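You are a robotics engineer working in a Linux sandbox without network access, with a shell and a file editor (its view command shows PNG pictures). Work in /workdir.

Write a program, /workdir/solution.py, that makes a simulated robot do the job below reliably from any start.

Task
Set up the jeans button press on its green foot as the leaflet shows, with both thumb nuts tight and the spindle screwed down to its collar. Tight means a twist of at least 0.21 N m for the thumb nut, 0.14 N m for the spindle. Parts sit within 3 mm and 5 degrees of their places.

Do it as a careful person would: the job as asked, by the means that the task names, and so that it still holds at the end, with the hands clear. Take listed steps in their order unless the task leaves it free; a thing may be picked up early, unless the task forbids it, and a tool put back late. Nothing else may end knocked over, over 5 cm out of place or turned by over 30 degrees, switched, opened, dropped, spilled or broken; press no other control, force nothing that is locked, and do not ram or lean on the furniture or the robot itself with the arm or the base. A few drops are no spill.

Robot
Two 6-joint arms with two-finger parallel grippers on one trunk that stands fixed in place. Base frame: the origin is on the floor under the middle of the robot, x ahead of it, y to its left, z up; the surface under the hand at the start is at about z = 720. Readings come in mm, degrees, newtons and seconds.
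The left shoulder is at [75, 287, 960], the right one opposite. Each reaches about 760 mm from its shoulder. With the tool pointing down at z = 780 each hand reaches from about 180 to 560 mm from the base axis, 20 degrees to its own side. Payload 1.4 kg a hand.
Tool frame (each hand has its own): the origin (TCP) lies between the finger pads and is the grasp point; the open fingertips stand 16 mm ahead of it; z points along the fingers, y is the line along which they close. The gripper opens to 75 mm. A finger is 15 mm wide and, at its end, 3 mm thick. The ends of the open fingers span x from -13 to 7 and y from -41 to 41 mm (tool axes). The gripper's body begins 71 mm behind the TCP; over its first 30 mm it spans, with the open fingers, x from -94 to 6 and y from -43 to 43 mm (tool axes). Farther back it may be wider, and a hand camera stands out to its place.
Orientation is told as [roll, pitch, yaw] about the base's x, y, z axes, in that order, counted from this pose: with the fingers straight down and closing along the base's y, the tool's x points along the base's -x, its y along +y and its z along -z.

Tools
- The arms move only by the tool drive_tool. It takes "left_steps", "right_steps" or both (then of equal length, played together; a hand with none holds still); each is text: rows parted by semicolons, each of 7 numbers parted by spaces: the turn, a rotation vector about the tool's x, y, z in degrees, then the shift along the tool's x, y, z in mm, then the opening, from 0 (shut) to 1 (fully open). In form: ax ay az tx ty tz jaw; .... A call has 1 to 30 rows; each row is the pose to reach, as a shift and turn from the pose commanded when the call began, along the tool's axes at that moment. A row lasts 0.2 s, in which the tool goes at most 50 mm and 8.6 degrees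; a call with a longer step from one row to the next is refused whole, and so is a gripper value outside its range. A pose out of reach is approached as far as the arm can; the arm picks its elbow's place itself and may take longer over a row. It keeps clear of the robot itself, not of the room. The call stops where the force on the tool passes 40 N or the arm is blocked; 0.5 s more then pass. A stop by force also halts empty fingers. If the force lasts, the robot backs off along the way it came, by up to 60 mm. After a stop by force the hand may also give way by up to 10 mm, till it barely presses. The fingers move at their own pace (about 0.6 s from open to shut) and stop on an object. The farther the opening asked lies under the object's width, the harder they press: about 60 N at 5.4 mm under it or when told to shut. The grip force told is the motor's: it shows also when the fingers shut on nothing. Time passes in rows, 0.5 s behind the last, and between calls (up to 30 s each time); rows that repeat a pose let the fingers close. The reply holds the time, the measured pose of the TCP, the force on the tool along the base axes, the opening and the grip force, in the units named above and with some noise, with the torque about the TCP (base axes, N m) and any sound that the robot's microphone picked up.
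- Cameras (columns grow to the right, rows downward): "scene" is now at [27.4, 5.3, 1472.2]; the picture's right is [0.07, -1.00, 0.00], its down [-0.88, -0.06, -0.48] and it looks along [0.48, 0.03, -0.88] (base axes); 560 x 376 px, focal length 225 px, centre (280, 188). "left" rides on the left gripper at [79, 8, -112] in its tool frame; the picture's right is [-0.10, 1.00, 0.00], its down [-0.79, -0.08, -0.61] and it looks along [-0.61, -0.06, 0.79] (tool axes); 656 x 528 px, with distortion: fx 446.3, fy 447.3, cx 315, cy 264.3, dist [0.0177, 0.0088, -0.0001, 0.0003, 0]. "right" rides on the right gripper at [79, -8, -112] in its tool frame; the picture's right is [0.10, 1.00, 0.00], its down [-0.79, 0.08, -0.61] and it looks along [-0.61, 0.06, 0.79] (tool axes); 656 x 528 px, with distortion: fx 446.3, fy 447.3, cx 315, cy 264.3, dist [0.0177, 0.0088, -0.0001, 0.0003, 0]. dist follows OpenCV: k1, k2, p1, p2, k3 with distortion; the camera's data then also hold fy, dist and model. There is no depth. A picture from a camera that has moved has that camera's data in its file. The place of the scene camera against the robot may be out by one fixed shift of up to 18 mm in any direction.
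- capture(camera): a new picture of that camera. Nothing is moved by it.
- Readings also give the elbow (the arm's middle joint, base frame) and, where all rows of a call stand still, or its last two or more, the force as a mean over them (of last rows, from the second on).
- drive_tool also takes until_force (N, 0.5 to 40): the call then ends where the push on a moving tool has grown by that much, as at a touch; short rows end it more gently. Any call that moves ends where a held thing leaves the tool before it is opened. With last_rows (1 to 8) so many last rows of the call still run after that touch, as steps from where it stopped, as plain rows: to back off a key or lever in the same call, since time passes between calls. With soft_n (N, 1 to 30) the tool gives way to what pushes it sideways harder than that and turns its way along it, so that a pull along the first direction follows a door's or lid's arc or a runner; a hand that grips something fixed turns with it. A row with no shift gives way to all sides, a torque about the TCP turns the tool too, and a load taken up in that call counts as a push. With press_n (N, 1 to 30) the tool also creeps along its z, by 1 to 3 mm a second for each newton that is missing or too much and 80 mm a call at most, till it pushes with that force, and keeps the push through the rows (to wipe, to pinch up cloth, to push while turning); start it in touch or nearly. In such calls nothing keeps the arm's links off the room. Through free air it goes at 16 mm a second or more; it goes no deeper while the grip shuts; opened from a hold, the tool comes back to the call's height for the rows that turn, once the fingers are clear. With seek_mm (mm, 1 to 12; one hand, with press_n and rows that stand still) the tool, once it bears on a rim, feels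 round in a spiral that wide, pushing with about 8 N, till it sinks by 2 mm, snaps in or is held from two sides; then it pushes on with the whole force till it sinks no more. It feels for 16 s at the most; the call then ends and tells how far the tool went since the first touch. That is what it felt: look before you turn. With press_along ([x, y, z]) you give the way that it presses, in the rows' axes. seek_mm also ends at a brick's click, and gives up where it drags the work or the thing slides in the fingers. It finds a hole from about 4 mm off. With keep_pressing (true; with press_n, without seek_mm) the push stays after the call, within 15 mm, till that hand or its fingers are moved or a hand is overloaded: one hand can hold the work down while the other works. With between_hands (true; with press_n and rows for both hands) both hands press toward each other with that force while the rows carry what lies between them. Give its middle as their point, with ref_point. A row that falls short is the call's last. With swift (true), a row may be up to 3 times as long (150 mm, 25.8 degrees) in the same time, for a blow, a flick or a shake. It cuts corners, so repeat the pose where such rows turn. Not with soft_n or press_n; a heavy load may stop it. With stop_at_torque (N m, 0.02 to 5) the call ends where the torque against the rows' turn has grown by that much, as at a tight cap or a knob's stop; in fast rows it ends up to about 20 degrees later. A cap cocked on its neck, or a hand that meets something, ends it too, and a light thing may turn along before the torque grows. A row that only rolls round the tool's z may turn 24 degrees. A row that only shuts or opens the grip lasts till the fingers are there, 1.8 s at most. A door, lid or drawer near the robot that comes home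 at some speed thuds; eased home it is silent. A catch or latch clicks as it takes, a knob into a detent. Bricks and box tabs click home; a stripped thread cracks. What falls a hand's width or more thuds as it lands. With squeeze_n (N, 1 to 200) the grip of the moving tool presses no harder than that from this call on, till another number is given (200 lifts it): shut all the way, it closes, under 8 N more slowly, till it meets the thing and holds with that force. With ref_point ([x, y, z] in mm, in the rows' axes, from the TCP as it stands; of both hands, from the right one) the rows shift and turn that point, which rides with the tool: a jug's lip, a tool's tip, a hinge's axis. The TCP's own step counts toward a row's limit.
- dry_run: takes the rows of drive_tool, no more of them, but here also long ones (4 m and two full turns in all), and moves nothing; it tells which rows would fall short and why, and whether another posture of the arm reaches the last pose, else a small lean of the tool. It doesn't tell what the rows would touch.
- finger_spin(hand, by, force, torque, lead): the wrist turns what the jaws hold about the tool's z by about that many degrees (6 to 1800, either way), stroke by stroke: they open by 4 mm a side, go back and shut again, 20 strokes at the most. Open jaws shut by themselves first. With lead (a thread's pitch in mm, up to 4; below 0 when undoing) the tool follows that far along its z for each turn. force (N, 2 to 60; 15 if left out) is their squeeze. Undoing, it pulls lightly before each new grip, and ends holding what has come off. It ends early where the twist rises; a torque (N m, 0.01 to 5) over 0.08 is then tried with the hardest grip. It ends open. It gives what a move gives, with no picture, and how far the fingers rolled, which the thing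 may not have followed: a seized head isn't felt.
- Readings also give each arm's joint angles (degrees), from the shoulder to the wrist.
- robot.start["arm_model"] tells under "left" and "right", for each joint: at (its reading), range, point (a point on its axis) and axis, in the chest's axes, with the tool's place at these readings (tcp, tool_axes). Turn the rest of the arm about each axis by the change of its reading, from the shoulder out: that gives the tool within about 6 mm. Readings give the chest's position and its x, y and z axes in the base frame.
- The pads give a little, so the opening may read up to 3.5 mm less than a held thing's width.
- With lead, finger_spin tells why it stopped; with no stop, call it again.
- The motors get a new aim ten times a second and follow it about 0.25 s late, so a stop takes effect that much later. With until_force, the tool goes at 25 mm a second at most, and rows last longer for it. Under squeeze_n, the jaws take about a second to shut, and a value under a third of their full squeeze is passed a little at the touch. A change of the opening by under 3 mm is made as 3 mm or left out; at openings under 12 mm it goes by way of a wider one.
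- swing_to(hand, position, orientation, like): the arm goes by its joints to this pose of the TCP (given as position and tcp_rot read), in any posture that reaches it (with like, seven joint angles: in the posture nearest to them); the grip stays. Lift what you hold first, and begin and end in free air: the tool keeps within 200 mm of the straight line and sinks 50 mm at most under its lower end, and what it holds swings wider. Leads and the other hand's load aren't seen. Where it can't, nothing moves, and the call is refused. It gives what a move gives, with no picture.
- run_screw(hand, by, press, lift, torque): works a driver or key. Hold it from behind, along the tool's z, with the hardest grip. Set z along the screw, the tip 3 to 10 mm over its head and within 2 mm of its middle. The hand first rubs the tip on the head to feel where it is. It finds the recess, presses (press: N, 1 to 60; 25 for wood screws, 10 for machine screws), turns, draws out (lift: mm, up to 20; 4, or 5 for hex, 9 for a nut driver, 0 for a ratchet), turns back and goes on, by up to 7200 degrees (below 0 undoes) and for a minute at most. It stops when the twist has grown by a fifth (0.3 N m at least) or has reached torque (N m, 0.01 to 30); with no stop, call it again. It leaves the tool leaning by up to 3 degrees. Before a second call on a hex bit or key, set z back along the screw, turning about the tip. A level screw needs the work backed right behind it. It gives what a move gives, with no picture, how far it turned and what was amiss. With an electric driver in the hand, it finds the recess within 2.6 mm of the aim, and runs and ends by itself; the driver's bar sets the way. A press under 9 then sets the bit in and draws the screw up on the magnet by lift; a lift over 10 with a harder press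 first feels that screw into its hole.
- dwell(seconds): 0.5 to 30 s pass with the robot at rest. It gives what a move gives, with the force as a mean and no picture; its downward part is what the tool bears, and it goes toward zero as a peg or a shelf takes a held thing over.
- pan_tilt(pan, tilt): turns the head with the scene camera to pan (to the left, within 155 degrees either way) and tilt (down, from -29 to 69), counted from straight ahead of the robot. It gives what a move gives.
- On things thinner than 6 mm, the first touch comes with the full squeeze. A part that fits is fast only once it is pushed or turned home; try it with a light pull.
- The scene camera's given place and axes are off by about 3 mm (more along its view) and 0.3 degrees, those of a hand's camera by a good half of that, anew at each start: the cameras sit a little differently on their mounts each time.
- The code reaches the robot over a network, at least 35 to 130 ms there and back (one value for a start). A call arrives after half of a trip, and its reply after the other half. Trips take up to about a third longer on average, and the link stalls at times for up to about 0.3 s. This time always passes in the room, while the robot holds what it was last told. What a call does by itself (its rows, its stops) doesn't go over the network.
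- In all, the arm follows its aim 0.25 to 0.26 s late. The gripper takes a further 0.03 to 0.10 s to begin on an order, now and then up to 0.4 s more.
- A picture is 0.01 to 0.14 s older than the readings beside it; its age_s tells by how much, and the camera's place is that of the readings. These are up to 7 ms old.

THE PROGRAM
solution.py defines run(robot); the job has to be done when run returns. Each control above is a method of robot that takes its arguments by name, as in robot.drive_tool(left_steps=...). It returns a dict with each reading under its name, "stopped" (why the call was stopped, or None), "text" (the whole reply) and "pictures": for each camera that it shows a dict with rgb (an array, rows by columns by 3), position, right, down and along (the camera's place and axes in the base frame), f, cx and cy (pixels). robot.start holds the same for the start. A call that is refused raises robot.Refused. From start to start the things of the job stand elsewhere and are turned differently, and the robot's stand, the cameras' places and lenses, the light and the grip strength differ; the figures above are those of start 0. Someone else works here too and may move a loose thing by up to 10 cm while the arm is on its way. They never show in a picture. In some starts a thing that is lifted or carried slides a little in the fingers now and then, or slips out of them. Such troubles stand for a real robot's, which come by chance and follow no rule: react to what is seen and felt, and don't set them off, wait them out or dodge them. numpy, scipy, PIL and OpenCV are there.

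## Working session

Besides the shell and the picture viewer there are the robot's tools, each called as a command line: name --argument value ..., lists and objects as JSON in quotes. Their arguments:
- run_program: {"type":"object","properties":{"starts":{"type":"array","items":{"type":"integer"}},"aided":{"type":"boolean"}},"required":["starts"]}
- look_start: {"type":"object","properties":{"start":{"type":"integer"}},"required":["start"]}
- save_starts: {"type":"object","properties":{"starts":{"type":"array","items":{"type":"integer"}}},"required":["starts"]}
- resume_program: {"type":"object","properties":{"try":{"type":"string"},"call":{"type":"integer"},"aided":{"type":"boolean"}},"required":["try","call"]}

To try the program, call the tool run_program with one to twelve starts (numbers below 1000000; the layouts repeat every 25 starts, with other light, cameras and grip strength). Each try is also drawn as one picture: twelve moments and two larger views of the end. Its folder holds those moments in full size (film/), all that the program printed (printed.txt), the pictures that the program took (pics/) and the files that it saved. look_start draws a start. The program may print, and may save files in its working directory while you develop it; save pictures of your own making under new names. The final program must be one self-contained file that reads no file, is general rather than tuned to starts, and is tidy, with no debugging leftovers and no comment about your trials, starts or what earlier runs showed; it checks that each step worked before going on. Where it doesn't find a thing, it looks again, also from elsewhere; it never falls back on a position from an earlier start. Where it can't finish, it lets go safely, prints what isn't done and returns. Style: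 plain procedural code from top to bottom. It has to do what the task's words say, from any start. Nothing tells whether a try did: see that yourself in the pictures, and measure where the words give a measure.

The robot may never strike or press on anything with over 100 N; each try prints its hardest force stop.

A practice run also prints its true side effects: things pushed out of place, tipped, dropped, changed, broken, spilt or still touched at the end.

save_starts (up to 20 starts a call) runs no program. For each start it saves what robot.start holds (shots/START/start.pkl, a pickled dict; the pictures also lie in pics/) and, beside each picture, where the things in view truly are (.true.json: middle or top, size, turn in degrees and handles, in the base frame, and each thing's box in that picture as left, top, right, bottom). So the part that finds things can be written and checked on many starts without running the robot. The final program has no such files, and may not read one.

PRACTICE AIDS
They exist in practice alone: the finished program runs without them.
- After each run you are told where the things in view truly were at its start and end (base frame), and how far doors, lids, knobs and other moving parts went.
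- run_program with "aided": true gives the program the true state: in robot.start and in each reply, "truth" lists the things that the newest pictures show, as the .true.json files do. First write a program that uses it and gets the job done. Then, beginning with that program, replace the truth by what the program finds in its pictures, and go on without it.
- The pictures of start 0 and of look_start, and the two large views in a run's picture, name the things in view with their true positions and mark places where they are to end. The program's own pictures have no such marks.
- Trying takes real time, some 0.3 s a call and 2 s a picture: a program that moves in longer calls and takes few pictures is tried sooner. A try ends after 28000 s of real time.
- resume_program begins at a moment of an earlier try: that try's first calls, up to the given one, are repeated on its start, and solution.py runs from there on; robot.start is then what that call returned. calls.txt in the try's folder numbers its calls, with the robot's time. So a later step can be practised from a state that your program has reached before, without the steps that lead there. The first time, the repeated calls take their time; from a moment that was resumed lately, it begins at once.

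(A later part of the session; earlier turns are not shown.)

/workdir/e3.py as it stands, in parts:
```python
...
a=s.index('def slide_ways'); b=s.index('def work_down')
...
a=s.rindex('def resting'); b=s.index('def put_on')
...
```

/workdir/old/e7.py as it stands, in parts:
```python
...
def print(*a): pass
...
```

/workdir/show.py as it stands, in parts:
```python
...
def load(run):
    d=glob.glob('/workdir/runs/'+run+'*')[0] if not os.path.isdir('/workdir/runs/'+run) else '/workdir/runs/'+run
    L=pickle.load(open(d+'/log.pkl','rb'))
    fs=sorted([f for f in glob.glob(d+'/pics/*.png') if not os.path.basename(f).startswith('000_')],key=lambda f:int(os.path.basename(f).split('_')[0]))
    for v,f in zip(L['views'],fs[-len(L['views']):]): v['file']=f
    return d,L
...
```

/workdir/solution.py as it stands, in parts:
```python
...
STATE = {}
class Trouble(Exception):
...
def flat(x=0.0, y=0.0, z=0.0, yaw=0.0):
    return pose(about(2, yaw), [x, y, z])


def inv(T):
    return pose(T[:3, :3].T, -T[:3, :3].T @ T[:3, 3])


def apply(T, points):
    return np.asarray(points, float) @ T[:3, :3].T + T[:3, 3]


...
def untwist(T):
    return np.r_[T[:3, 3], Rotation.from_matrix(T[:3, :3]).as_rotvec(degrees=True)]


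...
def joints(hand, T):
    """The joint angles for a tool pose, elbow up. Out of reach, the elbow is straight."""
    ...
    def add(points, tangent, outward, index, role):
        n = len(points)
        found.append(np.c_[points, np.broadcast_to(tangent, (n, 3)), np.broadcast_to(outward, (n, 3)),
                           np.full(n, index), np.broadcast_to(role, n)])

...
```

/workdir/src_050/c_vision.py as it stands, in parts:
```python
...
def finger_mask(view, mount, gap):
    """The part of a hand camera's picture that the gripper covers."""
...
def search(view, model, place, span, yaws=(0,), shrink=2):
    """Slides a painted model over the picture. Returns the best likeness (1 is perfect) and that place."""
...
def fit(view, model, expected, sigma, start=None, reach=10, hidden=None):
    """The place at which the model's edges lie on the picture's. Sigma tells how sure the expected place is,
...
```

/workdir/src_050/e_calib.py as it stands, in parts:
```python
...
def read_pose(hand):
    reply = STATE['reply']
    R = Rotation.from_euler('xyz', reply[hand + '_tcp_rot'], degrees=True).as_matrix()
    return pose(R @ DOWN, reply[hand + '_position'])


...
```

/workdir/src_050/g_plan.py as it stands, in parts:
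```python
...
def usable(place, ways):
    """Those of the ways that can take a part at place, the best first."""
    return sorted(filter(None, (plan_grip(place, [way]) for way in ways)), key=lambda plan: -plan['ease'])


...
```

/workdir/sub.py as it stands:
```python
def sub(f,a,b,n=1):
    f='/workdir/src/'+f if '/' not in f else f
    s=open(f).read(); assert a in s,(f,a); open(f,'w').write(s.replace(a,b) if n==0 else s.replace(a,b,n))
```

```bash
cd /workdir; python3 show.py 050_start111 338 346 348 352 511 528; python3 - <<'EOF'
import pickle,numpy as np
L=pickle.load(open('/workdir/runs/050_start111/log.pkl','rb'))
for v in L['views']:
    t=[x['centre'] for x in v['truth'] or [] if x['name']=='thumb nut' and x['centre'][2]<830]
    if v['call']>335 and t and not 357<v['call']<503: print(v['call'],v['hand'],t)
for t in L['trace']:
    if 336<=t['call']<=341: print(t['call'],t['tool'][:3,3].round(),t['gap'],t['grip'],t['t'],t['text'][-120:])
EOF
sed -n 335,345p runs/050_start111/calls.txt | cut -c1-200; ls runs/050_start111 runs/050_start111/film
```

```text
338 left [[427.0, -9.0, 749.0], [391.0, -126.0, 728.0]]
346 left [[209.0, -35.0, 54.0], [391.0, -126.0, 728.0]]
348 scene [[209.0, -35.0, 54.0], [391.0, -126.0, 728.0]]
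352 right [[391.0, -126.0, 728.0]]
355 right [[391.0, -126.0, 728.0]]
336 [419. -10. 762.] 27.0 27.2 466.9 left joints allow a turn about the tool's z of: [120.0, -120.0]
339 [421. -13. 872.] 0.9 0.3 470.4 [120.0, -120.0] | stopped in row 5 (left hand): the held thing left the tool; the commanded pose is now the measured one
340 [421. -13. 873.] 0.9 0.1 471.2 left joints allow a turn about the tool's z of: [120.0, -120.0] | heard: thud
341 [421. -13. 873.] 35.9 0.1 472.4 left joints allow a turn about the tool's z of: [120.0, -120.0]
335 465.8 s drive_tool
336 466.9 s drive_tool
337 468.0 s dwell
338 468.1 s capture
339 470.4 s drive_tool
340 471.2 s drive_tool
341 472.4 s drive_tool
342 473.6 s drive_tool
343 474.4 s swing_to
344 477.1 s drive_tool
345 478.1 s dwell
runs/050_start111:
calls.txt
debug.txt
film
film.png
log.pkl
pics
printed.txt
solution.py

runs/050_start111/film:
00_0s.png
01_95s.png
02_257s.png
03_508s.png
04_784s.png
05_865s.png
06_1036s.png
07_1116s.png
08_1140s.png
09_1234s.png
10_1435s.png
11_1509s.png
```

View /workdir/v/a.png

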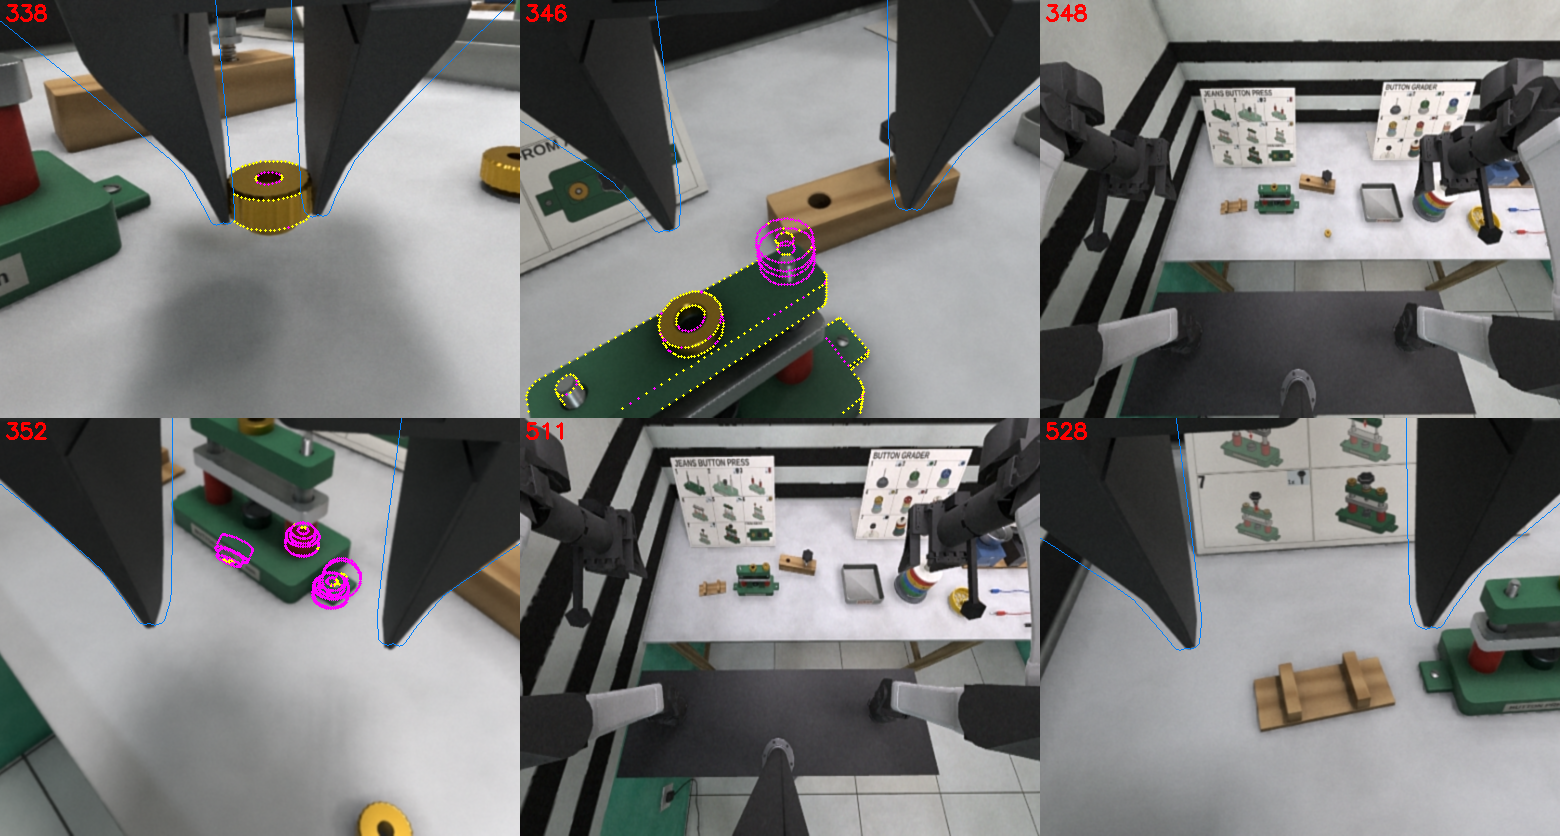

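```bash
cd /workdir; python3 - <<'EOF'
import re,glob,numpy as np
R={}
for f in sorted(glob.glob('runs/04[4-9]_*/debug.txt')+glob.glob('runs/05*/debug.txt')):
    name=None
    for l in open(f):
        m=re.search(r' any (\w+)',l)
        if m: name=m.group(1)
        m=re.search(r'best (\S+) \[(.*?)\] lean (\S+) low (\S+) TRUE (.*)',l)
        if m:
            p=np.array(m.group(2).split(),float); T=eval(m.group(5))
            d=min([np.hypot(*(np.array(t[0][:2])-p[:2])) for t in T] or [999])
            R.setdefault(name,[]).append((float(m.group(1)),round(float(m.group(3))),round(d)))
for n,v in R.items():
    print(n,'true',sorted((r,l) for r,l,d in v if d<45)[:14]); print('   false',sorted(((r,l,d) for r,l,d in v if d>=45),reverse=True)[:12])
EOF
awk '/FITTED nut/{f=1} f{print}' runs/050_start111/debug.txt | grep -A4 "best 2.[1-9]" | cut -c1-200 | head -24
```

```text
sleeve true [(3.12, 89), (3.17, 89), (3.17, 91), (3.19, 90), (3.2, 89), (3.24, 1), (3.24, 2), (3.24, 89), (3.24, 89), (3.26, 1), (3.27, 1), (3.27, 90), (3.27, 91), (3.29, 1)]
   false [(3.31, 1, 999), (3.2, 1, 999), (3.2, 1, 999)]
bridge true [(3.16, 95), (3.36, 0), (3.37, 1), (3.4, 2), (3.42, 0), (3.42, 1), (3.47, 0), (3.48, 0), (3.5, 0), (3.55, 1), (3.55, 1), (3.56, 0), (3.59, 1), (3.64, 90)]
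   false [(3.42, 179, 999), (3.41, 180, 999), (3.41, 179, 999), (3.4, 179, 999), (3.39, 179, 999), (3.39, 179, 999), (3.39, 179, 999), (3.39, 179, 999), (3.38, 179, 999), (3.37, 179, 999), (3.34, 179, 999)]
die true [(2.27, 88), (2.43, 89), (2.5, 8), (2.5, 177), (2.56, 84), (2.75, 2), (2.82, 90), (2.85, 90), (2.88, 180), (2.89, 179), (2.89, 180), (2.9, 89), (2.91, 89), (2.91, 179)]
   false [(3.15, 180, 999), (2.14, 65, 448), (2.02, 31, 187), (2.01, 91, 162), (1.99, 85, 150), (1.97, 63, 363), (1.96, 90, 428), (1.92, 85, 150), (1.89, 58, 455), (1.83, 63, 288), (1.81, 61, 999), (1.81, 59, 999)]
plate true [(2.97, 89), (3.04, 180)]
   false []
nut true [(2.36, 1), (2.64, 91), (2.75, 94), (2.76, 89), (2.79, 89), (2.8, 86), (2.82, 177), (2.84, 86), (2.84, 89), (2.85, 86), (2.85, 88), (2.89, 90), (2.91, 86), (2.91, 88)]
   false [(2.23, 85, 273), (2.2, 86, 273), (2.19, 86, 273), (2.18, 86, 272), (2.13, 86, 274), (2.13, 85, 214), (2.12, 82, 215), (2.1, 85, 214), (2.09, 89, 270), (2.08, 85, 214), (2.04, 85, 213), (2.02, 84, 211)]
spindle true [(2.73, 76), (2.83, 74), (2.86, 0), (2.91, 76), (3.14, 76), (3.14, 77), (3.15, 77), (3.24, 76), (3.27, 74), (3.38, 77)]
   false []
[591 920]   best 2.1 [501.1 261.5 746.3] lean 85.22 low 732.4 TRUE [([517.0, 48.0, 838.0], -149.0, 0)]
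[594 928] survey block 0.74 [599. -99.] rest 0.68 [510. 292.]
[599 936] survey block 0.88 [600. -97.] rest 0.61 [510. 292.]
[599 936] TROUBLE nut it is nowhere to be seen [([517.0, 48.0, 838.0], -149.0, 0), ([507.0, -600.0, 869.0], -90.0, 0)]
[602 939] survey rest 0.94 [502. 291.] block 0.92 [605. -97.]
--
[813 1288]   best 2.13 [500.9 261.8 746.3] lean 84.83 low 732.38 TRUE [([517.0, 48.0, 838.0], -149.0, 0)]
[813 1288] plan {'name': 'nut', 'hand': 'left', 'tilt': 85, 'ease': 0.01, 'yaw': -83.26} [28, 5.5, 0, 0.0, 0.0, 5.0] [383.3  -3.1 744.4] [ -0.6   0.6 -10. ]
[816 1295]   near 0.74 [(0.31, 54), (0.23, 40)] [521.5 280.2 745.3] [22.6  0.5 -5.3 -6.3  1.3 -0. ]
[816 1295] TROUBLE nut it is not where it was seen [([517.0, 48.0, 838.0], -149.0, 0)]
[819 1300] survey rest 0.95 [503. 290.] block 0.92 [600. -96.]
--
[838 1338]   best 2.12 [520.5 263.4 747.3] lean 82.12 low 733.21 TRUE [([517.0, 48.0, 838.0], -149.0, 0)]
[838 1338] plan {'name': 'nut', 'hand': 'left', 'tilt': 85, 'ease': 0.0, 'yaw': -82.56} [28, 8.5, 0, 3, 0.0, 5.0] [384.9  -4.6 745.1] [ -0.3   0.3 -10. ]
[841 1345]   near 0.74 [(0.41, 71), (0.26, 45)] [520.5 279.6 746.1] [ 2.1  1.  -5.5 -3.8 -0.7  0.1]
[844 1348]   near 0.7 [(0.27, 47), (0.3, 51)] [522.  278.9 746.4] [ 1.4  0.1  0.9 -2.5  3.4 -0.3]
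[844 1348] TROUBLE nut it is not where it was seen [([517.0, 48.0, 838.0], -149.0, 0)]
--
[868 1398]   best 2.13 [498.6 320.9 734.8] lean 86.41 low 721.0 TRUE [([517.0, 48.0, 838.0], -149.0, 0)]
[868 1398] plan {'name': 'nut', 'hand': 'left', 'tilt': 65, 'ease': 0.01, 'yaw': -82.68} [28, 5.5, 0, 0.0, 0.0, 5.0] [373.7   5.9 741.3] [ 5.9 -5.5 -5.9]
[871 1406]   near 0.74 [(0.29, 50), (0.28, 49)] [491.9 330.9 733. ] [-5.4 -0.1 -0.3 -3.6  1.3 -0. ]
[871 1406] TROUBLE nut it is not where it was seen [([517.0, 48.0, 838.0], -149.0, 0)]
[873 1410] survey rest 0.95 [502. 290.] block 0.92 [606. -96.]
--
```

```bash
cd /workdir; python3 - <<'EOF'
from sub import sub as S
S('h_find.py',"return place if rating > 2.1 else None","return place if rating > 2.25 else None")
EOF
python3 build.py final; cat > lint.py <<'EOF'
import ast,re,builtins
s=open('solution.py').read(); t=ast.parse(s)
loads=[n.id for n in ast.walk(t) if isinstance(n,ast.Name) and isinstance(n.ctx,ast.Load)]
top=set()
for n in t.body:
    if isinstance(n,(ast.FunctionDef,ast.ClassDef)): top.add(n.name)
    elif isinstance(n,ast.Assign): top|={x.id for a in n.targets for x in ast.walk(a) if isinstance(x,ast.Name)}
    elif isinstance(n,(ast.Import,ast.ImportFrom)): top|={a.asname or a.name for a in n.names}
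print('unused top',[x for x in top if x not in loads])
for f in t.body:
    if isinstance(f,ast.FunctionDef):
        st={n.id for n in ast.walk(f) if isinstance(n,ast.Name) and isinstance(n.ctx,ast.Store)}|{a.arg for a in ast.walk(f) if isinstance(a,ast.arg)}|{n.name for n in ast.walk(f) if isinstance(n,(ast.FunctionDef,ast.ExceptHandler)) and n is not f and n.name}
        ld={n.id for n in ast.walk(f) if isinstance(n,ast.Name) and isinstance(n.ctx,ast.Load)}
        u=st-ld-{'_'}; und=ld-st-top-set(dir(builtins)); sh=st&(top|set(dir(builtins)))-{'_'}
        if u or und or sh: print(f.name,'unused',u,'undefined',und,'shadows',sh)
print('long',[i+1 for i,l in enumerate(s.splitlines()) if len(l)>120],'blank3','\n\n\n\n' in s)
print(sorted(set(re.findall(r"STATE\['([\w ]+)'\]",s))))
EOF
python3 lint.py; grep -n "#" solution.py | cut -c1-170
```

```text
2151 lines
unused top ['run', 'lag']
finger_mask unused set() undefined set() shadows {'mount'}
edges unused set() undefined set() shadows {'line'}
sightings unused set() undefined set() shadows {'other'}
solve_errors unused set() undefined set() shadows {'miss'}
free_spots unused set() undefined set() shadows {'usable'}
bring unused set() undefined set() shadows {'views'}
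long [] blank3 False
['adrift', 'astray', 'bias', 'clouds', 'command', 'distance', 'errors', 'fitted', 'foot', 'foot views', 'gap', 'head', 'head shift', 'last', 'load', 'loose', 'lost', 'mount', 'nearer', 'plan', 'reply', 'robot', 'strain', 'taken', 'tried']
25:# ---------------------------------------------------------------- poses
81:# ---------------------------------------------------------------- the arms
90:HAND_BALLS = np.array([(-21, 0, -10, 53), (-41, 0, -73, 78), (89, 0, -122, 21)], float)   # middle and radius
160:# ---------------------------------------------------------------- shapes of the parts
221:# The parts that wait in a holder, and their places in it.
225:# Top and side colours, in a picture where the table is 170.
271:# ---------------------------------------------------------------- pictures
580:# ---------------------------------------------------------------- finding things with the head camera
598:# What a patch may be: name, colour, least and most area, turn after which it looks the same.
664:# ---------------------------------------------------------------- where the hands truly are
666:# The unknown errors: for each arm six joint offsets and the camera's seat, then the foot's x, y, yaw and z.
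670:GIVE = np.array([0, 0.04, 0, 0.55, 0.2, 0.1])   # degrees for each N m, not shown in the readings
753:# ---------------------------------------------------------------- moving
756:FRICTION = np.array([0.17, 0.8, 0.55, 0.45, 0.5, 0.42])   # degrees by which a moving joint trails its command
757:STIFFNESS = np.array([1.4, 1.4, 1.4, 0.2, 0.2, 0.2])       # N m for each degree
943:# ---------------------------------------------------------------- choosing a grip
945:# below: how far the part hangs under its origin. pin: how much of that goes into a hole.
946:# period: the turn after which it looks the same (0: any). rims: the heights over its seat at which it has to
947:# find a hole or a post. leans: those at which it may come to rest after a fall. pitch: of its thread.
948:# tight: the twist that it needs, in N m. squeeze, turning: the grip for carrying and for turning it, in N.
949:# step: the turn between readings of the twist.
972:# These serve for a part that lies too far or too cramped for the usual grip.
976:# With these a long part is taken that lies on its back or its side.
980:THREAD = 8.0   # the height over their seats at which the nuts and the spindle meet their threads
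1270:# ---------------------------------------------------------------- what stands where
1493:# ---------------------------------------------------------------- taking a part
1680:# ---------------------------------------------------------------- putting a part on the press
1682:# Sliding a leaning part over its rim until it drops in. Each stage: the lean, the shift along the slide,
1683:# the height over the rim, the push along the slide, the push down, and the wiggle about the vertical.
1924:# ---------------------------------------------------------------- screwing
1927:TWIST_MARGIN = 0.1   # N m, for the joints' friction in the reading
2052:# ---------------------------------------------------------------- the job
2057:PATIENCE = 1200.0   # seconds for one part
```

```bash
cd /workdir; python3 - <<'EOF'
import re,glob,numpy as np
np.set_printoptions(precision=2,suppress=True,linewidth=200)
n=0
for f in sorted(glob.glob('runs/049_*/debug.txt')+glob.glob('runs/050*/debug.txt')):
    seq=[]; tilt=None
    for l in open(f):
        m=re.search(r'strokes (\w+) (\d+)',l)
        if m: seq=[]; tilt=m.group(1)[0]+m.group(2)
        m=re.search(r'\[(\d+) .*twist (\S+) idle (\S+) grip (\S+) gap (\S+) rise (\S+)',l)
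        if m: seq.append((int(m.group(1)),float(m.group(2)),float(m.group(4)),float(m.group(6))))
        m=re.search(r'FITTED (nut|spindle)',l)
        if m:
            s=np.array(seq); far=s[s[:,3]>2.5]; out=''; last=0
            for c,w,g,r in s[s[:,3]<=2.5]:
                if w>0.1: out+=('' if c==last+1 else ' |')+' %.2f'%w
                last=c
            print(f[14:17],m.group(1)[:3],tilt,'far max %.2f'%far[:,1].max(),out)
EOF
```

```text
102 nut r5 far max 0.02  | 0.45 0.43
102 nut l15 far max 0.04  | 0.17 0.12 0.18 0.29 0.39 0.53
102 spi l15 far max 0.05  | 0.13 0.14 0.19 | 0.50 0.55
105 nut r15 far max 0.02  | 0.25 0.27 0.17 | 0.64 0.58
105 nut r40 far max 0.05  | 0.11 0.16 0.24 0.51 0.44
105 spi r20 far max 0.03  | 0.21 0.20 0.22 0.18 0.27 0.42
106 nut l40 far max 0.04  | 0.32 0.28 | 0.26 0.19 | 0.24 | 0.33
106 nut l15 far max 0.02  | 0.49 0.37
106 spi l20 far max 0.05  | 0.24 0.24 0.21 0.29 0.37
110 nut r35 far max 0.08  | 0.45 0.39
110 nut l20 far max 0.06  | 0.51 0.48
110 spi l25 far max 0.06  | 0.12 0.19 0.23 0.25 0.39
114 nut r15 far max 0.03  | 0.20 0.29 0.45 0.39
114 nut r20 far max 0.02  | 0.47 0.54
114 spi r15 far max 0.02  | 0.12 0.19 0.14 0.21 0.23 0.25 0.41
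118 nut l25 far max 0.04  | 0.46 0.39
118 nut l15 far max 0.04  | 0.39 0.34
118 spi l20 far max 0.04  | 0.12 0.24 0.21 0.19 0.15 | 0.46 0.44
119 nut l25 far max 0.02  | 0.36 0.34
119 nut l15 far max 0.02  | 0.22 | 0.54 0.60
119 spi l15 far max 0.03  | 0.19 0.21 0.23 | 0.54 0.53
120 nut l35 far max 0.06  | 0.21 0.12 | 0.44 0.20 | 0.36
120 nut l20 far max 0.11  | 0.12 0.11 | 0.21 0.36 0.54
120 spi l25 far max 0.06  | 0.18 0.23 0.21 0.21 0.46 0.43
121 nut l10 far max 0.04  | 0.58 0.48
121 nut l15 far max 0.05  | 0.36 0.49
121 spi l15 far max 0.03  | 0.17 0.22 0.25 | 0.55 0.49
122 nut r15 far max 0.03  | 0.47 0.40
122 nut l15 far max 0.02  | 0.24 0.14 | 0.54 0.45
122 spi l15 far max 0.02  | 0.22 0.16 0.22 | 0.61 0.53
123 nut r15 far max 0.06  | 0.48 0.41
123 nut r40 far max 0.03  | 0.44 0.36
123 spi r15 far max 0.06  | 0.19 0.18 0.18 0.21 0.19 0.35 0.44
124 nut r15 far max 0.02  | 0.49 0.42
124 nut r20 far max 0.01  | 0.33 0.43
124 spi r15 far max 0.03  | 0.13 0.17 0.18 0.23 0.15 | 0.51 0.43
100 nut r10 far max 0.05  | 0.20 0.25 0.34 0.32
100 nut l15 far max 0.02  | 0.54 0.50
100 spi l15 far max 0.04  | 0.18 0.34 0.55
101 nut l15 far max 0.02  | 0.56 0.57
101 nut l15 far max 0.04  | 0.36 0.32
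101 spi l15 far max 0.07  | 0.18 0.11 0.23 0.20 0.18 0.32 0.41
103 nut r40 far max 0.06  | 0.56 0.49
103 nut l20 far max 0.03  | 0.40 0.34
103 spi l25 far max 0.04  | 0.25 0.23 0.25
104 nut l15 far max 0.04  | 0.33 0.45
104 nut l15 far max 0.03  | 0.37 0.19 | 0.45 0.63
104 spi l15 far max 0.04  | 0.24 0.21 0.30 0.43
107 nut r15 far max 0.02  | 0.29 0.36 0.38
107 nut l15 far max 0.03  | 0.46 0.41
107 spi r25 far max 0.04  | 0.12 0.13 0.16 0.19 0.19 0.18 0.17 0.24 | 0.40 | 0.55
108 nut l15 far max 0.01  | 0.36 0.38
108 nut l15 far max 0.02  | 0.22 0.31 0.47 0.41
108 spi l15 far max 0.06  | 0.21 0.49 0.62
109 nut r40 far max 0.03  | 0.24 | 0.48 | 0.44 0.33
109 nut l20 far max 0.06  | 0.53 0.48
109 spi l25 far max 0.05  | 0.25 0.24 0.24 0.35
111 nut l35 far max 0.05  | 0.63 0.52
112 nut l15 far max 0.06  | 0.41 0.44
112 nut l15 far max 0.05  | 0.38 0.30 0.25 | 0.68 0.63
112 spi l15 far max 0.05  | 0.18 0.21 0.22 | 0.57 0.59
113 nut r35 far max 0.04  | 0.48 0.48
113 nut l30 far max 0.05  | 0.49 0.43
113 spi l35 far max 0.07  | 0.22 0.18 0.21 0.27 0.42
115 nut r5 far max 0.04  | 0.31 0.20 | 0.47 0.36
115 nut l15 far max 0.01  | 0.26 0.39 0.40
115 spi l15 far max 0.06  | 0.11 | 0.27 0.29
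116 nut r25 far max 0.05  | 0.11 0.18 | 0.33 0.11 | 0.32 0.20
116 nut l15 far max 0.06  | 0.56 0.39
116 spi r35 far max 0.04  | 0.26 0.25
```

```bash
cd /workdir && ls && python3 build.py final && python3 lint.py; wc -l solution.py src/*.py
```

```text
build.py
cal.py
dev.py
e1.py
e10.py
e11.py
e12.py
e2.py
e3.py
e4.py
e5.py
e6.py
e7.py
e8.py
e9.py
footfits.pkl
geo.py
geo2.py
geo3.py
kin.py
lib0.py
lint.py
old
parts.py
pics
runs
shots
show.py
solution.py
src
src_039
src_041
src_042
src_044
src_046
src_047
src_048
src_049
src_050
st.py
start0
sub.py
t_any.py
t_any2.py
t_any3.py
t_b.py
t_body.py
t_body2.py
t_cd.py
t_cd2.py
t_cd3.py
t_die.py
t_die2.py
t_down.py
t_drop.py
t_far.py
t_lay.py
t_map.py
t_map2.py
t_meet.py
t_off.py
t_plan.py
t_plan2.py
t_reach.py
t_scene.py
t_syn.py
t_syn2.py
t_turn.py
t_wide.py
tq.py
tr.py
tr2.py
v
vis.py
x1.py
x10.py
x11.py
x12.py
x15.py
x16.py
x17.py
x18.py
x3.py
x4.py
x5.py
x6.py
x7.py
x8.py
x9.py
zoom.py
2151 lines
unused top ['run', 'lag']
finger_mask unused set() undefined set() shadows {'mount'}
edges unused set() undefined set() shadows {'line'}
sightings unused set() undefined set() shadows {'other'}
solve_errors unused set() undefined set() shadows {'miss'}
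free_spots unused set() undefined set() shadows {'usable'}
bring unused set() undefined set() shadows {'views'}
long [] blank3 False
['adrift', 'astray', 'bias', 'clouds', 'command', 'distance', 'errors', 'fitted', 'foot', 'foot views', 'gap', 'head', 'head shift', 'last', 'load', 'loose', 'lost', 'mount', 'nearer', 'plan', 'reply', 'robot', 'strain', 'taken', 'tried']
  2151 solution.py
   157 src/a_base.py
   111 src/b_models.py
   310 src/c_vision.py
    84 src/d_survey.py
    90 src/e_calib.py
   194 src/f_motion.py
   327 src/g_plan.py
   229 src/h_find.py
   193 src/i_take.py
   253 src/j_put.py
   132 src/k_screw.py
   105 src/l_run.py
    49 src/z_debug.py
  4385 total
```

```bash
cd /workdir && cat src/k_screw.py src/l_run.py
```

```text
# ---------------------------------------------------------------- screwing

STROKE_GAP = 14.0
TWIST_MARGIN = 0.1   # N m, for the joints' friction in the reading


def arc(plan, start, end, rise, pitch=0.0):
    """Tool poses that turn about the thread's axis from one yaw to another."""
    yaws = np.linspace(start, end, max(int(np.ceil(abs(end - start) / 7.5)), 1) + 1)[1:]
    return [flat(z=rise + pitch * (yaw - start) / 360) @ holding_at(plan, yaw) for yaw in yaws]


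def turn_through(plan, start, end, rise, push=0.0):
    """Turns the held part clockwise along its thread. Returns the twist that the wrist reads at the end."""
    steer(plan, arc(plan, start, end, rise, PARTS[plan['name']]['pitch']), [0, 0, -push])
    return STATE['reply'][plan['hand'] + '_torque'][2]


def start_nut(plan):
    """Sets the held nut on its stud and turns it till a light pull doesn't take it off."""
    hand, how, rim = plan['hand'], plan['how'], PARTS['nut']['rims'][0]
    seat, things = foot_place() @ plan['seat'], press_things()
    first, last = stroke_range(hand, how, seat, plan['tilt'], rim + 15, things)
    first = plan['seat_yaw'] = max(np.arange(first, min(last + 75, first - 1), -10), key=lambda yaw: round(
        ease(hand, grip_pose(how, seat, yaw, plan['tilt']), rim + 15, how['width'], things), 1))
    last = max(last, first - 150)
    bring(plan, rim + 4)
    for _ in range(5):
        pass_rim(plan, rim)
        yaw = last if apart(tool(hand) @ plan['held'], plan['foot'] @ plan['seat']) < 7 else first
        turn_through(plan, first, yaw, min(rise_of(plan), THREAD), push=4)
        rep(plan, 'turned')  #D
        steer(plan, line(tool(hand), flat(z=8) @ tool(hand), 2), [0, 0, 2])
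        rep(plan, 'pulled')  #D
        measure(plan, 0.5)
        if 3 < rise_of(plan) < rim + 2.5 and apart(tool(hand) @ plan['held'], plan['foot'] @ plan['seat']) < 8.5:
            let_go(plan, STROKE_GAP)
            return
        move(hand, flat(z=max(rim + 12 - rise_of(plan), 1)) @ tool(hand), step=4)
        glide(hand, arc(plan, yaw, first, rim + 12))
    raise Trouble('its thread does not take')


def plan_strokes(name, seat):
    """The hand and tilt that give the longest strokes."""
    how, plans = GRIPS[name], []
    for way in grips_for(name, job='turn'):
        first, last = stroke_range(way['hand'], how, foot_place() @ seat, way['tilt'], THREAD + 25, press_things())
        span = (first - last) // how['period'] * how['period'] if how['period'] else first - last
        first = (first + last + span) / 2
        rating = np.sqrt(way['ease']) * min(span, 200) * (1 if parked(way['hand']) else 1.1)
        plans.append(dict(way, ease=rating, seat=seat, foot=foot_place(), seat_yaw=first, first=first,
                          last=first - span, held=inv(grip_pose(how, flat(), 0, way['tilt']))))
    plan = max(plans, key=lambda plan: plan['ease'])
    if not plan['ease']:
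        raise Trouble('no hand can turn it')
    STATE['tried']['turn'].append(plan)
    say('strokes', plan['hand'], plan['tilt'], plan['first'], plan['last'])  #D
    return plan


def next_hold(plan, rise):
    """Looks at the part on its thread. Returns its rise, and the yaw at which the fingers fit it for a stroke."""
    seen, period = seen_in_line(plan, rise), plan['how']['period']
    if not period:
        return seen[2, 3], plan['first']
    return seen[2, 3], plan['first'] + 6 - (plan['first'] + 6 - yaw_of(plan['foot'] @ plan['seat'] @ seen)) % period


def stroke(plan, start, rise, idle):
    """One stroke, in short steps near the seat and in tiny ones once the part bears on it. It ends where the
    fingers slip. Returns the twists beyond the idle one that were read last, while it bore."""
    part, last = PARTS[plan['name']], plan['last']
    yaw, bearing = start, []
    while yaw > last - 4 * len(bearing[:1]) and len(bearing) < 8:
        before = tool(plan['hand']) @ plan['held']
        end = yaw - 3 if bearing else max(yaw - (part['step'] if rise < 3 else 360), last)
        level = max(rise - part['pitch'] * (start - yaw) / 360, 0)
        wrench = turn_through(plan, yaw, end, level, 3 * (rise > THREAD - 1.5)) - idle
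        say('  twist', wrench, 'idle', idle, 'grip', STATE['reply'][plan['hand'] + '_gripper_force'], 'gap', gap_of(plan['hand']), 'rise', rise, rise_of(plan), 'walk', apart(before, tool(plan['hand']) @ plan['held'])) if wrench > 0.1 or end <= last else 0  #D
        yaw = end
        if bearing or wrench > 0.6 * part['tight'] + 0.03:
            bearing.append(wrench)
            slips = wrench < max(bearing) - 0.08 or apart(before, tool(plan['hand']) @ plan['held']) > 4
            if slips or is_tight(plan, bearing):
                break
    return bearing or [wrench]


def is_tight(plan, twists):
    return sum(wrench > PARTS[plan['name']]['tight'] + TWIST_MARGIN for wrench in twists) > 1


def screw_down(name, seat, rise):
    """Turns a part that sits on its thread, stroke by stroke, until it is down and tight.

    The fingers' squeeze limits the twist, as they slip. It is raised until the wrist reads enough."""
    plan, part = plan_strokes(name, seat), PARTS[name]
    hand, first, last, gap = plan['hand'], plan['first'], plan['last'], plan['how']['width'] + STROKE_GAP
    park(other(hand))
    travel(hand, flat(z=rise + 25) @ holding_at(plan), gap)
    rise, start = next_hold(plan, rise)
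    move(hand, flat(z=rise) @ holding_at(plan, start), step=8)
    advance = part['pitch'] * (first - last) / 360
    squeeze, idle, recent, unseen, spent, due = part['turning'], [0.09], [], 0, 0.0, rise
    while spent < due + 5 + 6 * advance:
        STATE['plan'] = plan
        set_fingers(hand, 0, squeeze)
        friction = np.clip(np.median(idle), 0.04, 0.2)
        twists = stroke(plan, start, rise, friction)
        bears = max(twists) > 0.6 * part['tight']
        recent = recent[-8:] + twists if bears else []
        if is_tight(plan, recent):
            let_go(plan, STROKE_GAP)
            if seen_in_line(plan, 0)[2, 3] > 4:
                raise Trouble('it is tight before it is down')
            return
        if rise > 3:
            idle.append(friction + twists[-1])
        if bears or spent > due + 2.5:
            squeeze = min(1.3 * squeeze, 2.2 * part['turning'])
        set_fingers(hand, gap)
        STATE['plan'] = None
        rise, spent, unseen, start = max(rise - advance, 0), spent + advance, unseen + 1, first
        glide(hand, arc(plan, first + wrap(yaw_of(tool(hand)) - first + 150) - 150, first, rise))
        if unseen > 2 or bears:
            (rise, start), unseen = next_hold(plan, rise), 0
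            if start != first:
                glide(hand, arc(plan, first, start, rise))
    raise Trouble('it turns without getting tight')


# ---------------------------------------------------------------- the job

STEPS = [('die', flat(z=FOOT_TOP)), ('sleeve', flat(-POST_X, 0, FOOT_TOP)), ('sleeve', flat(POST_X, 0, FOOT_TOP)),
         ('plate', flat(z=FOOT_TOP + 36)), ('bridge', flat(z=POST_TOP)), ('nut', flat(-POST_X, 0, POST_TOP + 18)),
         ('nut', flat(POST_X, 0, POST_TOP + 18)), ('spindle', flat(z=POST_TOP + 26))]
PATIENCE = 1200.0   # seconds for one part


def start_state(robot):
    STATE.clear()
    STATE.update({'robot': robot, 'reply': robot.start, 'errors': np.zeros(28), 'foot views': [], 'head shift': flat(),
                  'head': None, 'adrift': set(SIDE), 'clouds': {}, 'fitted': [], 'loose': [], 'taken': set(),
                  'distance': {'tall': np.full(MAP_SIZE, 500.0)}, 'plan': None})
    STATE['command'] = {hand: read_pose(hand) for hand in SIDE}
    STATE['mount'] = {hand: inv(read_pose(hand)) @ camera_pose(robot.start['pictures'][hand]) for hand in SIDE}
    STATE['gap'] = {hand: FULL_GAP for hand in SIDE}
    STATE['load'] = {hand: 0.0 for hand in SIDE}
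    STATE['bias'] = {hand: np.zeros(6) for hand in SIDE}
    STATE['strain'] = {hand: np.zeros(6) for hand in SIDE}


def carrying():
    plan = STATE['plan']
    return bool(plan and holds(plan) and STATE['load'][plan['hand']])


def free_hand():
    """Puts what the hand carries on the table. Fingers that carry nothing open and rise."""
    plan = STATE['plan']
    if carrying():
        name, T = plan['name'], tool(plan['hand'])
        now = lean_of(T @ plan['held'])
        for lean in [0] * int(now < 45 and name != 'spindle') + [PARTS[name]['leans'][1]] * (not is_long(name)) + [now]:
            plan['down'] = plan_down(plan, T, lean, [])
            if plan['down'] is not None:
                return set_down(plan)
        raise Trouble('there is no room to put it down')
    if plan:
        STATE['lost'], STATE['last'] = True, [np.r_[tool(plan['hand'])[:2, 3], TABLE]]
        let_go(plan, 8)


def rise_on_press(name, seat):
    """How high the part stands over its seat, or None if it isn't there. One that sits badly is noted as astray."""
    plan = dict(name=name, seat=seat, foot=foot_place())
    view = look_at(apply(foot_place() @ seat, [0, 0, 15]), max(clear_height(), TABLE + seat[2, 3] + 100))
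    rises = np.r_[np.arange(0, PARTS[name]['rims'][-1] - 4, 8), PARTS[name]['rims']]
    seen = seen_on_seat(view, plan, rises) if view else None
    if seen is None:
        return None
    if in_line(name, seen) and is_down(name, seen):
        return seen[2, 3]
    STATE['astray'] = foot_place() @ seat @ seen
    return None


def fit_part(name, seat):
    """Tries until the part is on its seat. After a trouble it looks anew where the part is."""
    STATE.update(astray=None, lost=False, last=[], nearer=0.0, tried=dict(take=[], turn=[]))
    near_press, failures, began = False, 0, STATE['reply']['time_s']
    for attempt in range(12):
        if STATE['reply']['time_s'] > began + PATIENCE:
            break
        try:
            if STATE['plan'] and not (carrying() and 'seat' in STATE['plan'] and failures % 2):
                free_hand()
            STATE['lost'] |= attempt > 1
            rise = rise_on_press(name, seat) if near_press and not STATE['plan'] else None
            if rise is None:
                plan = STATE['plan'] or take(name, seat)
                near_press, failures = True, failures + 1
                (start_nut if name == 'nut' else put_on)(plan)
            if 'pitch' in PARTS[name]:
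                screw_down(name, seat, THREAD - 1 if rise is None else rise)
            say('FITTED', name, attempt)  #D
            return
        except (Trouble, STATE['robot'].Refused) as trouble:
            print('The %s: %s.' % (name, trouble))
            say('TROUBLE', name, trouble, truth(name))  #D
    raise Trouble('the %s does not get to its place' % name)


def withdraw():
    """Frees the hands and takes them away from the work."""
    for step in [free_hand] * 2 + [partial(park, hand) for hand in SIDE] * 2:
        try:
            step()
        except (Trouble, STATE['robot'].Refused) as trouble:
            print('While withdrawing: %s.' % trouble)


def run(robot):
    start_state(robot)
    try:
        find_foot()
        for name, seat in STEPS:
            fit_part(name, seat)
            STATE['fitted'].append((name, seat))
        print('The press is set up.')
    except (Trouble, robot.Refused) as trouble:
        print('Stopped, as %s. Not done: %s.' % (trouble, ', '.join(name for name, _ in STEPS[len(STATE['fitted']):])))
    withdraw()
    head_view(0, 58)  #D
```

```bash
cd /workdir && cat sub.py; grep -n "def lag" -A6 src/f_motion.py; grep -n "lag(" src/*.py; for f in finger_mask edges sightings solve_errors free_spots bring; do python3 - <<EOF
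import re,glob
for p in sorted(glob.glob('src/*.py')):
    t=open(p).read()
    m=re.search(r'^def $f\(.*?(?=^def |\Z)',t,re.S|re.M)
    if m: print('###',p); print(m.group(0))
EOF
done
```

```text
def sub(f,a,b,n=1):
    f='/workdir/src/'+f if '/' not in f else f
    s=open(f).read(); assert a in s,(f,a); open(f,'w').write(s.replace(a,b) if n==0 else s.replace(a,b,n))
21:def lag(hand):
22-    return joints(hand, STATE['command'][hand]) - joints(hand, read_pose(hand))
23-
24-
25-def drive(hand, commands, gap=None, **options):
26-    """Sends poses as the motors read them. Returns why the robot stopped early, or None."""
27-    STATE['gap'][hand] = STATE['gap'][hand] if gap is None else float(np.clip(gap, 0, FULL_GAP))
src/f_motion.py:21:def lag(hand):
src/z_debug.py:21:    say(tag, 'rise', rise_of(plan), 'xy', (tool(h) @ plan['held'])[:2, 3] - (plan['foot'] @ plan['seat'])[:2, 3], 'lag', lag(h), 'T', r[h + '_torque'][2], 'F', r[h + '_wrist_force'][2], 'gap', gap_of(h), r[h + '_gripper_force'])
### src/c_vision.py
def finger_mask(view, mount, gap):
    """The part of a hand camera's picture that the gripper covers."""
    mask = np.zeros_like(view['hidden'])
    for side in (-1, 1):
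        for face in (FINGER_FRONT, FINGER_PAD):
            fill(mask, project(view, apply(inv(mount), (face + [0, gap / 2, 0]) * [1, side, 1])))
    a, b = project(view, apply(inv(mount), [(-35, -60, -48), (-35, 60, -48)]))
    way = (b - a) / np.linalg.norm(b - a) * 1000
    fill(mask, np.array([a - way, b + way, b + way + [0, 2000], a - way + [0, 2000]]))
    return mask



### src/c_vision.py
def edges(model, eye, upright):
    """Points on the edges that show from eye, with their tangents, outward ways, prisms and roles."""
    found = []

    def add(points, tangent, outward, index, role):
        n = len(points)
        found.append(np.c_[points, np.broadcast_to(tangent, (n, 3)), np.broadcast_to(outward, (n, 3)),
                           np.full(n, index), np.broadcast_to(role, n)])

    for index, p in enumerate(model):
        z0, z1 = p['z']
        if p['kind'] == 'cover' or (p['kind'] == 'under' and upright):
            continue
        out = np.c_[p['out'], np.zeros(len(p['out']))]
        along = np.cross([0, 0, 1], out)
        for z, way in ((z1, 1), (z0, -1)):
            rim = rim_at(p, z)
            facing, end_shows = ((eye - rim) * out).sum(1) > 0, (eye[2] - z) * way > 0
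            if end_shows and p['kind'] == 'hole':
                add(rim, along, -out, index, HOLE_RIM)
            elif end_shows:
                add(rim, along, out, index, np.where(facing, NEAR_RIM, FAR_RIM))
            elif p['kind'] != 'hole':
                add(rim[facing], along[facing], out[facing] + [0, 0, way], index, BOTTOM_RIM)
        middle = p['at'] - eye[:2]
        if p['kind'] == 'hole' or p['lobes'] or beside(eye[None], p)[0] < 1:
            continue
        corners = middle + p['core'] * [(1, 1), (-1, 1), (-1, -1), (1, -1)]
        ahead = np.arctan2(middle[1], middle[0])
        bearing = wrap(np.arctan2(corners[:, 1], corners[:, 0]) - ahead, 2 * np.pi)
        half = np.arcsin(np.minimum(p['radius'] / np.hypot(*corners.T), 1))
        count = max(2, int((z1 - z0) / 2))
        heights = z0 + (z1 - z0) * (np.arange(count) + 0.5) / count
        for side in (-1, 1):
            k = np.argmax(side * bearing + half)
            angle = ahead + bearing[k] + side * (half[k] + np.pi / 2)
            way = np.array([np.cos(angle), np.sin(angle), 0])
            line = np.c_[np.tile(eye[:2] + corners[k] + p['radius'] * way[:2], (count, 1)), heights]
            add(line, [0, 0, 1], way, index, OUTLINE)
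    found = np.vstack(found)
    start, way = found[:, :3] @ FACES.T, (eye - found[:, :3]) @ FACES.T
    way[np.abs(way) < 1e-9] = 1e-9
    shows = np.ones(len(found), bool)
    for index, p in enumerate(model):
        if p['kind'] != 'hole':
            sides = FACES[:24, :2] @ p['at'] + np.abs(FACES[:24, :2]) @ p['core'] + p['radius']
            t = (np.r_[sides, p['z'][1] - 0.2, -p['z'][0] - 0.2] - start) / way
            misses = np.where(way < 0, t, 0).max(1).clip(0) >= np.where(way > 0, t, 1).min(1)
            shows &= misses | (found[:, 9] == index)
    found = found[shows]
    return found[:, :3], found[:, 3:6], found[:, 6:9], found[:, 9].astype(int), found[:, 10].astype(int)



### src/d_survey.py
def sightings(view, shrink=1):
    """What a view shows of the kit, the best likeness first: (likeness, name, place)."""
    seen = []
    for colour, middle, area in blobs(view):
        for name, wanted, least, most, period in SIGHTS:
            if colour != wanted or not least < area < most:
                continue
            likeness, place = search(view, model_of(name), flat(*middle[:2], TABLE), (12 if period else 3) * shrink,
                                     range(0, max(period, 1), 15), shrink)
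            if period and likeness > 0.5:
                likeness, place = search(view, model_of(name), place, 2 * shrink, range(-9, 10, 3), shrink)
            seen.append((likeness, name, place))
    kept = []
    for sight in sorted(seen, key=lambda s: -s[0]):
        if sight[0] > 0.55 and all(apart(sight[2], other[2]) > 24 for other in kept):
            kept.append(sight)
    return kept


CELL = 5.0
MAP_CORNER, MAP_SIZE = np.array([0.0, -900.0]), (200, 360)



### src/e_calib.py
def solve_errors():
    """Finds the errors with which all pictures of the foot agree best."""
    for step in range(4):
        normal = np.diag(1 / ERROR_SIZES ** 2)
        pull = -normal @ STATE['errors']
        foot = foot_place()
        for hand, q, seen, info in STATE['foot views']:
            T, axes, points = chain(hand, q + STATE['errors'][OFFSETS[hand]])
            camera = T @ mount(hand)
            by_joints = swings(axes, points, foot)
            J = np.zeros((6, 28))
            J[:, OFFSETS[hand]] = by_joints
            J[:, SEATS[hand]] = np.c_[np.r_[foot[:3, :3].T @ camera[:3, :3], np.zeros((3, 3))],
                                      swings(camera[:3, :3].T, camera[:3, 3], foot)]
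            J[[0, 1, 5, 2], [24, 25, 26, 27]] = -1
            miss = untwist(inv(foot) @ camera @ seen)
            noise = 0.08 ** 2 * by_joints @ by_joints.T + np.diag([0.2, 0.2, 0.2, 0.05, 0.05, 0.05]) ** 2
            weight = np.linalg.inv(np.linalg.inv(info + 1e-4 * np.eye(6)) + noise)
            if step > 1:
                weight /= 1 + miss @ weight @ miss / 30
            normal += J.T @ weight @ J
            pull -= J.T @ weight @ miss
        STATE['errors'] = STATE['errors'] + np.linalg.solve(normal, pull)



### src/g_plan.py
def free_spots(name, hand):
    """Points on the table with room around them for this part, those within easy reach of both hands first."""
    need = 105 if PARTS[name]['period'] else 65
    spots = np.array([(x, y, TABLE) for x in range(290, 560, 30) for y in range(-420, 421, 30)], float)
    spare = np.minimum(distance('edge', spots), distance_to(spots, press_things() + loose_things()))
    cost = np.hypot(spots[:, 0] - 360, spots[:, 1] / 2) + 6 * np.maximum(need - spare, 0)
    usable = (spare > need - 30) & (np.hypot(*(spots - arm_base(hand))[:, :2].T) < 520)
    return [spots[i] for i in np.argsort(cost) if usable[i]][:24:3]



### src/j_put.py
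def bring(plan, rise):
    """Carries the part to a place over its seat from which the hand's camera sees the posts."""
    plan['foot'] = foot_place()
    over = flat(z=rise + 14) @ holding_at(plan)
    aside = over[:2, 1] * 34 * is_long(plan['name'])
    views = [flat(*(side * aside)) @ over for side in (1, -1)]
    carry(plan, raised(plan['hand'], max(views, key=lambda T: room(plan['hand'], T)), 0))
    measure(plan, 2)
```

```bash
cd /workdir && cp -r src src_051 && python3 - <<'EOF'
from sub import sub
sub('f_motion.py',"""def lag(hand):
    return joints(hand, STATE['command'][hand]) - joints(hand, read_pose(hand))


""","")
open('src/z_debug.py','a').write("""

def lag(hand):
    return joints(hand, STATE['command'][hand]) - joints(hand, read_pose(hand))
""")
sub('c_vision.py',"def finger_mask(view, mount, gap):","def finger_mask(view, camera, gap):")
sub('c_vision.py',"apply(inv(mount), (face","apply(inv(camera), (face")
sub('c_vision.py',"apply(inv(mount), [(-35","apply(inv(camera), [(-35")
sub('c_vision.py',"            line = np.c_[np.tile","            outline = np.c_[np.tile")
sub('c_vision.py',"add(line, [0, 0, 1]","add(outline, [0, 0, 1]")
sub('d_survey.py',"other[2]) > 24 for other in kept","better[2]) > 24 for better in kept")
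sub('e_calib.py',"miss = untwist(inv(foot)","misfit = untwist(inv(foot)")
sub('e_calib.py',"1 + miss @ weight @ miss / 30","1 + misfit @ weight @ misfit / 30")
sub('e_calib.py',"pull -= J.T @ weight @ miss","pull -= J.T @ weight @ misfit")
sub('g_plan.py',"    usable = (spare > need","    fit = (spare > need")
sub('g_plan.py',"if usable[i]][:24:3]","if fit[i]][:24:3]")
sub('j_put.py',"    views = [flat(*(side * aside))","    poses = [flat(*(side * aside))")
sub('j_put.py',"max(views, key=lambda T: room","max(poses, key=lambda T: room")
EOF
python3 build.py final && python3 lint.py; grep -n "^PARTS" -A22 solution.py
```

```text
2147 lines
unused top ['run']
free_spots unused set() undefined set() shadows {'fit'}
long [] blank3 False
['adrift', 'astray', 'bias', 'clouds', 'command', 'distance', 'errors', 'fitted', 'foot', 'foot views', 'gap', 'head', 'head shift', 'last', 'load', 'loose', 'lost', 'mount', 'nearer', 'plan', 'reply', 'robot', 'strain', 'taken', 'tried']
946:PARTS = {
947-    'die': dict(below=13, pin=13, period=0, squeeze=200, mass=0.08, rims=(12.5,), colour='black',
948-                leans=(0, 90, 30, 65, 180)),
949-    'sleeve': dict(below=0, pin=0, period=0, squeeze=15, mass=0.02, rims=(98, 70), colour='red', leans=(0, 90)),
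950-    'plate': dict(below=12, pin=0, period=180, squeeze=200, mass=0.5, rims=(62, 33.5), colour='steel',
951-                  leans=(0, 60, 90, 180)),
952-    'bridge': dict(below=0, pin=0, period=180, squeeze=200, mass=0.55, rims=(29,), colour='green', leans=(0, 90, 180)),
953-    'nut': dict(below=0, pin=0, period=0, squeeze=30, mass=0.07, rims=(11,), colour='brass', leans=(0, 90, 60, 180),
954-                pitch=1.25, tight=0.21, turning=45, step=30),
955-    'spindle': dict(below=45, pin=45, period=60, squeeze=200, mass=0.12, rims=(45,), colour='black',
956-                    leans=(0, 77, 107, 180), pitch=1.5, tight=0.14, turning=9, step=15),
957-}
958-
959-
960-def grip(name, width, tip, period=0, shift=0.0, roll=0.0):
961-    """A way to hold a part: its width there, the fingertips' height over its origin, the turn after which the
962-    grip fits again, how far it lies toward the part's near end and how far the tool leans sideways."""
963-    return dict(name=name, width=width, tip=tip, period=period, shift=shift, roll=roll, release=5 + abs(roll) / 2)
964-
965-
966-GRIPS = {g['name']: g for g in (grip('die', 28, 3), grip('sleeve', 26, 23), grip('plate', 32, 0, 180),
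967-                                grip('bridge', 32, 4, 180), grip('nut', 28, 5.5), grip('spindle', 46, 22, 60))}
968-# These serve for a part that lies too far or too cramped for the usual grip.
```

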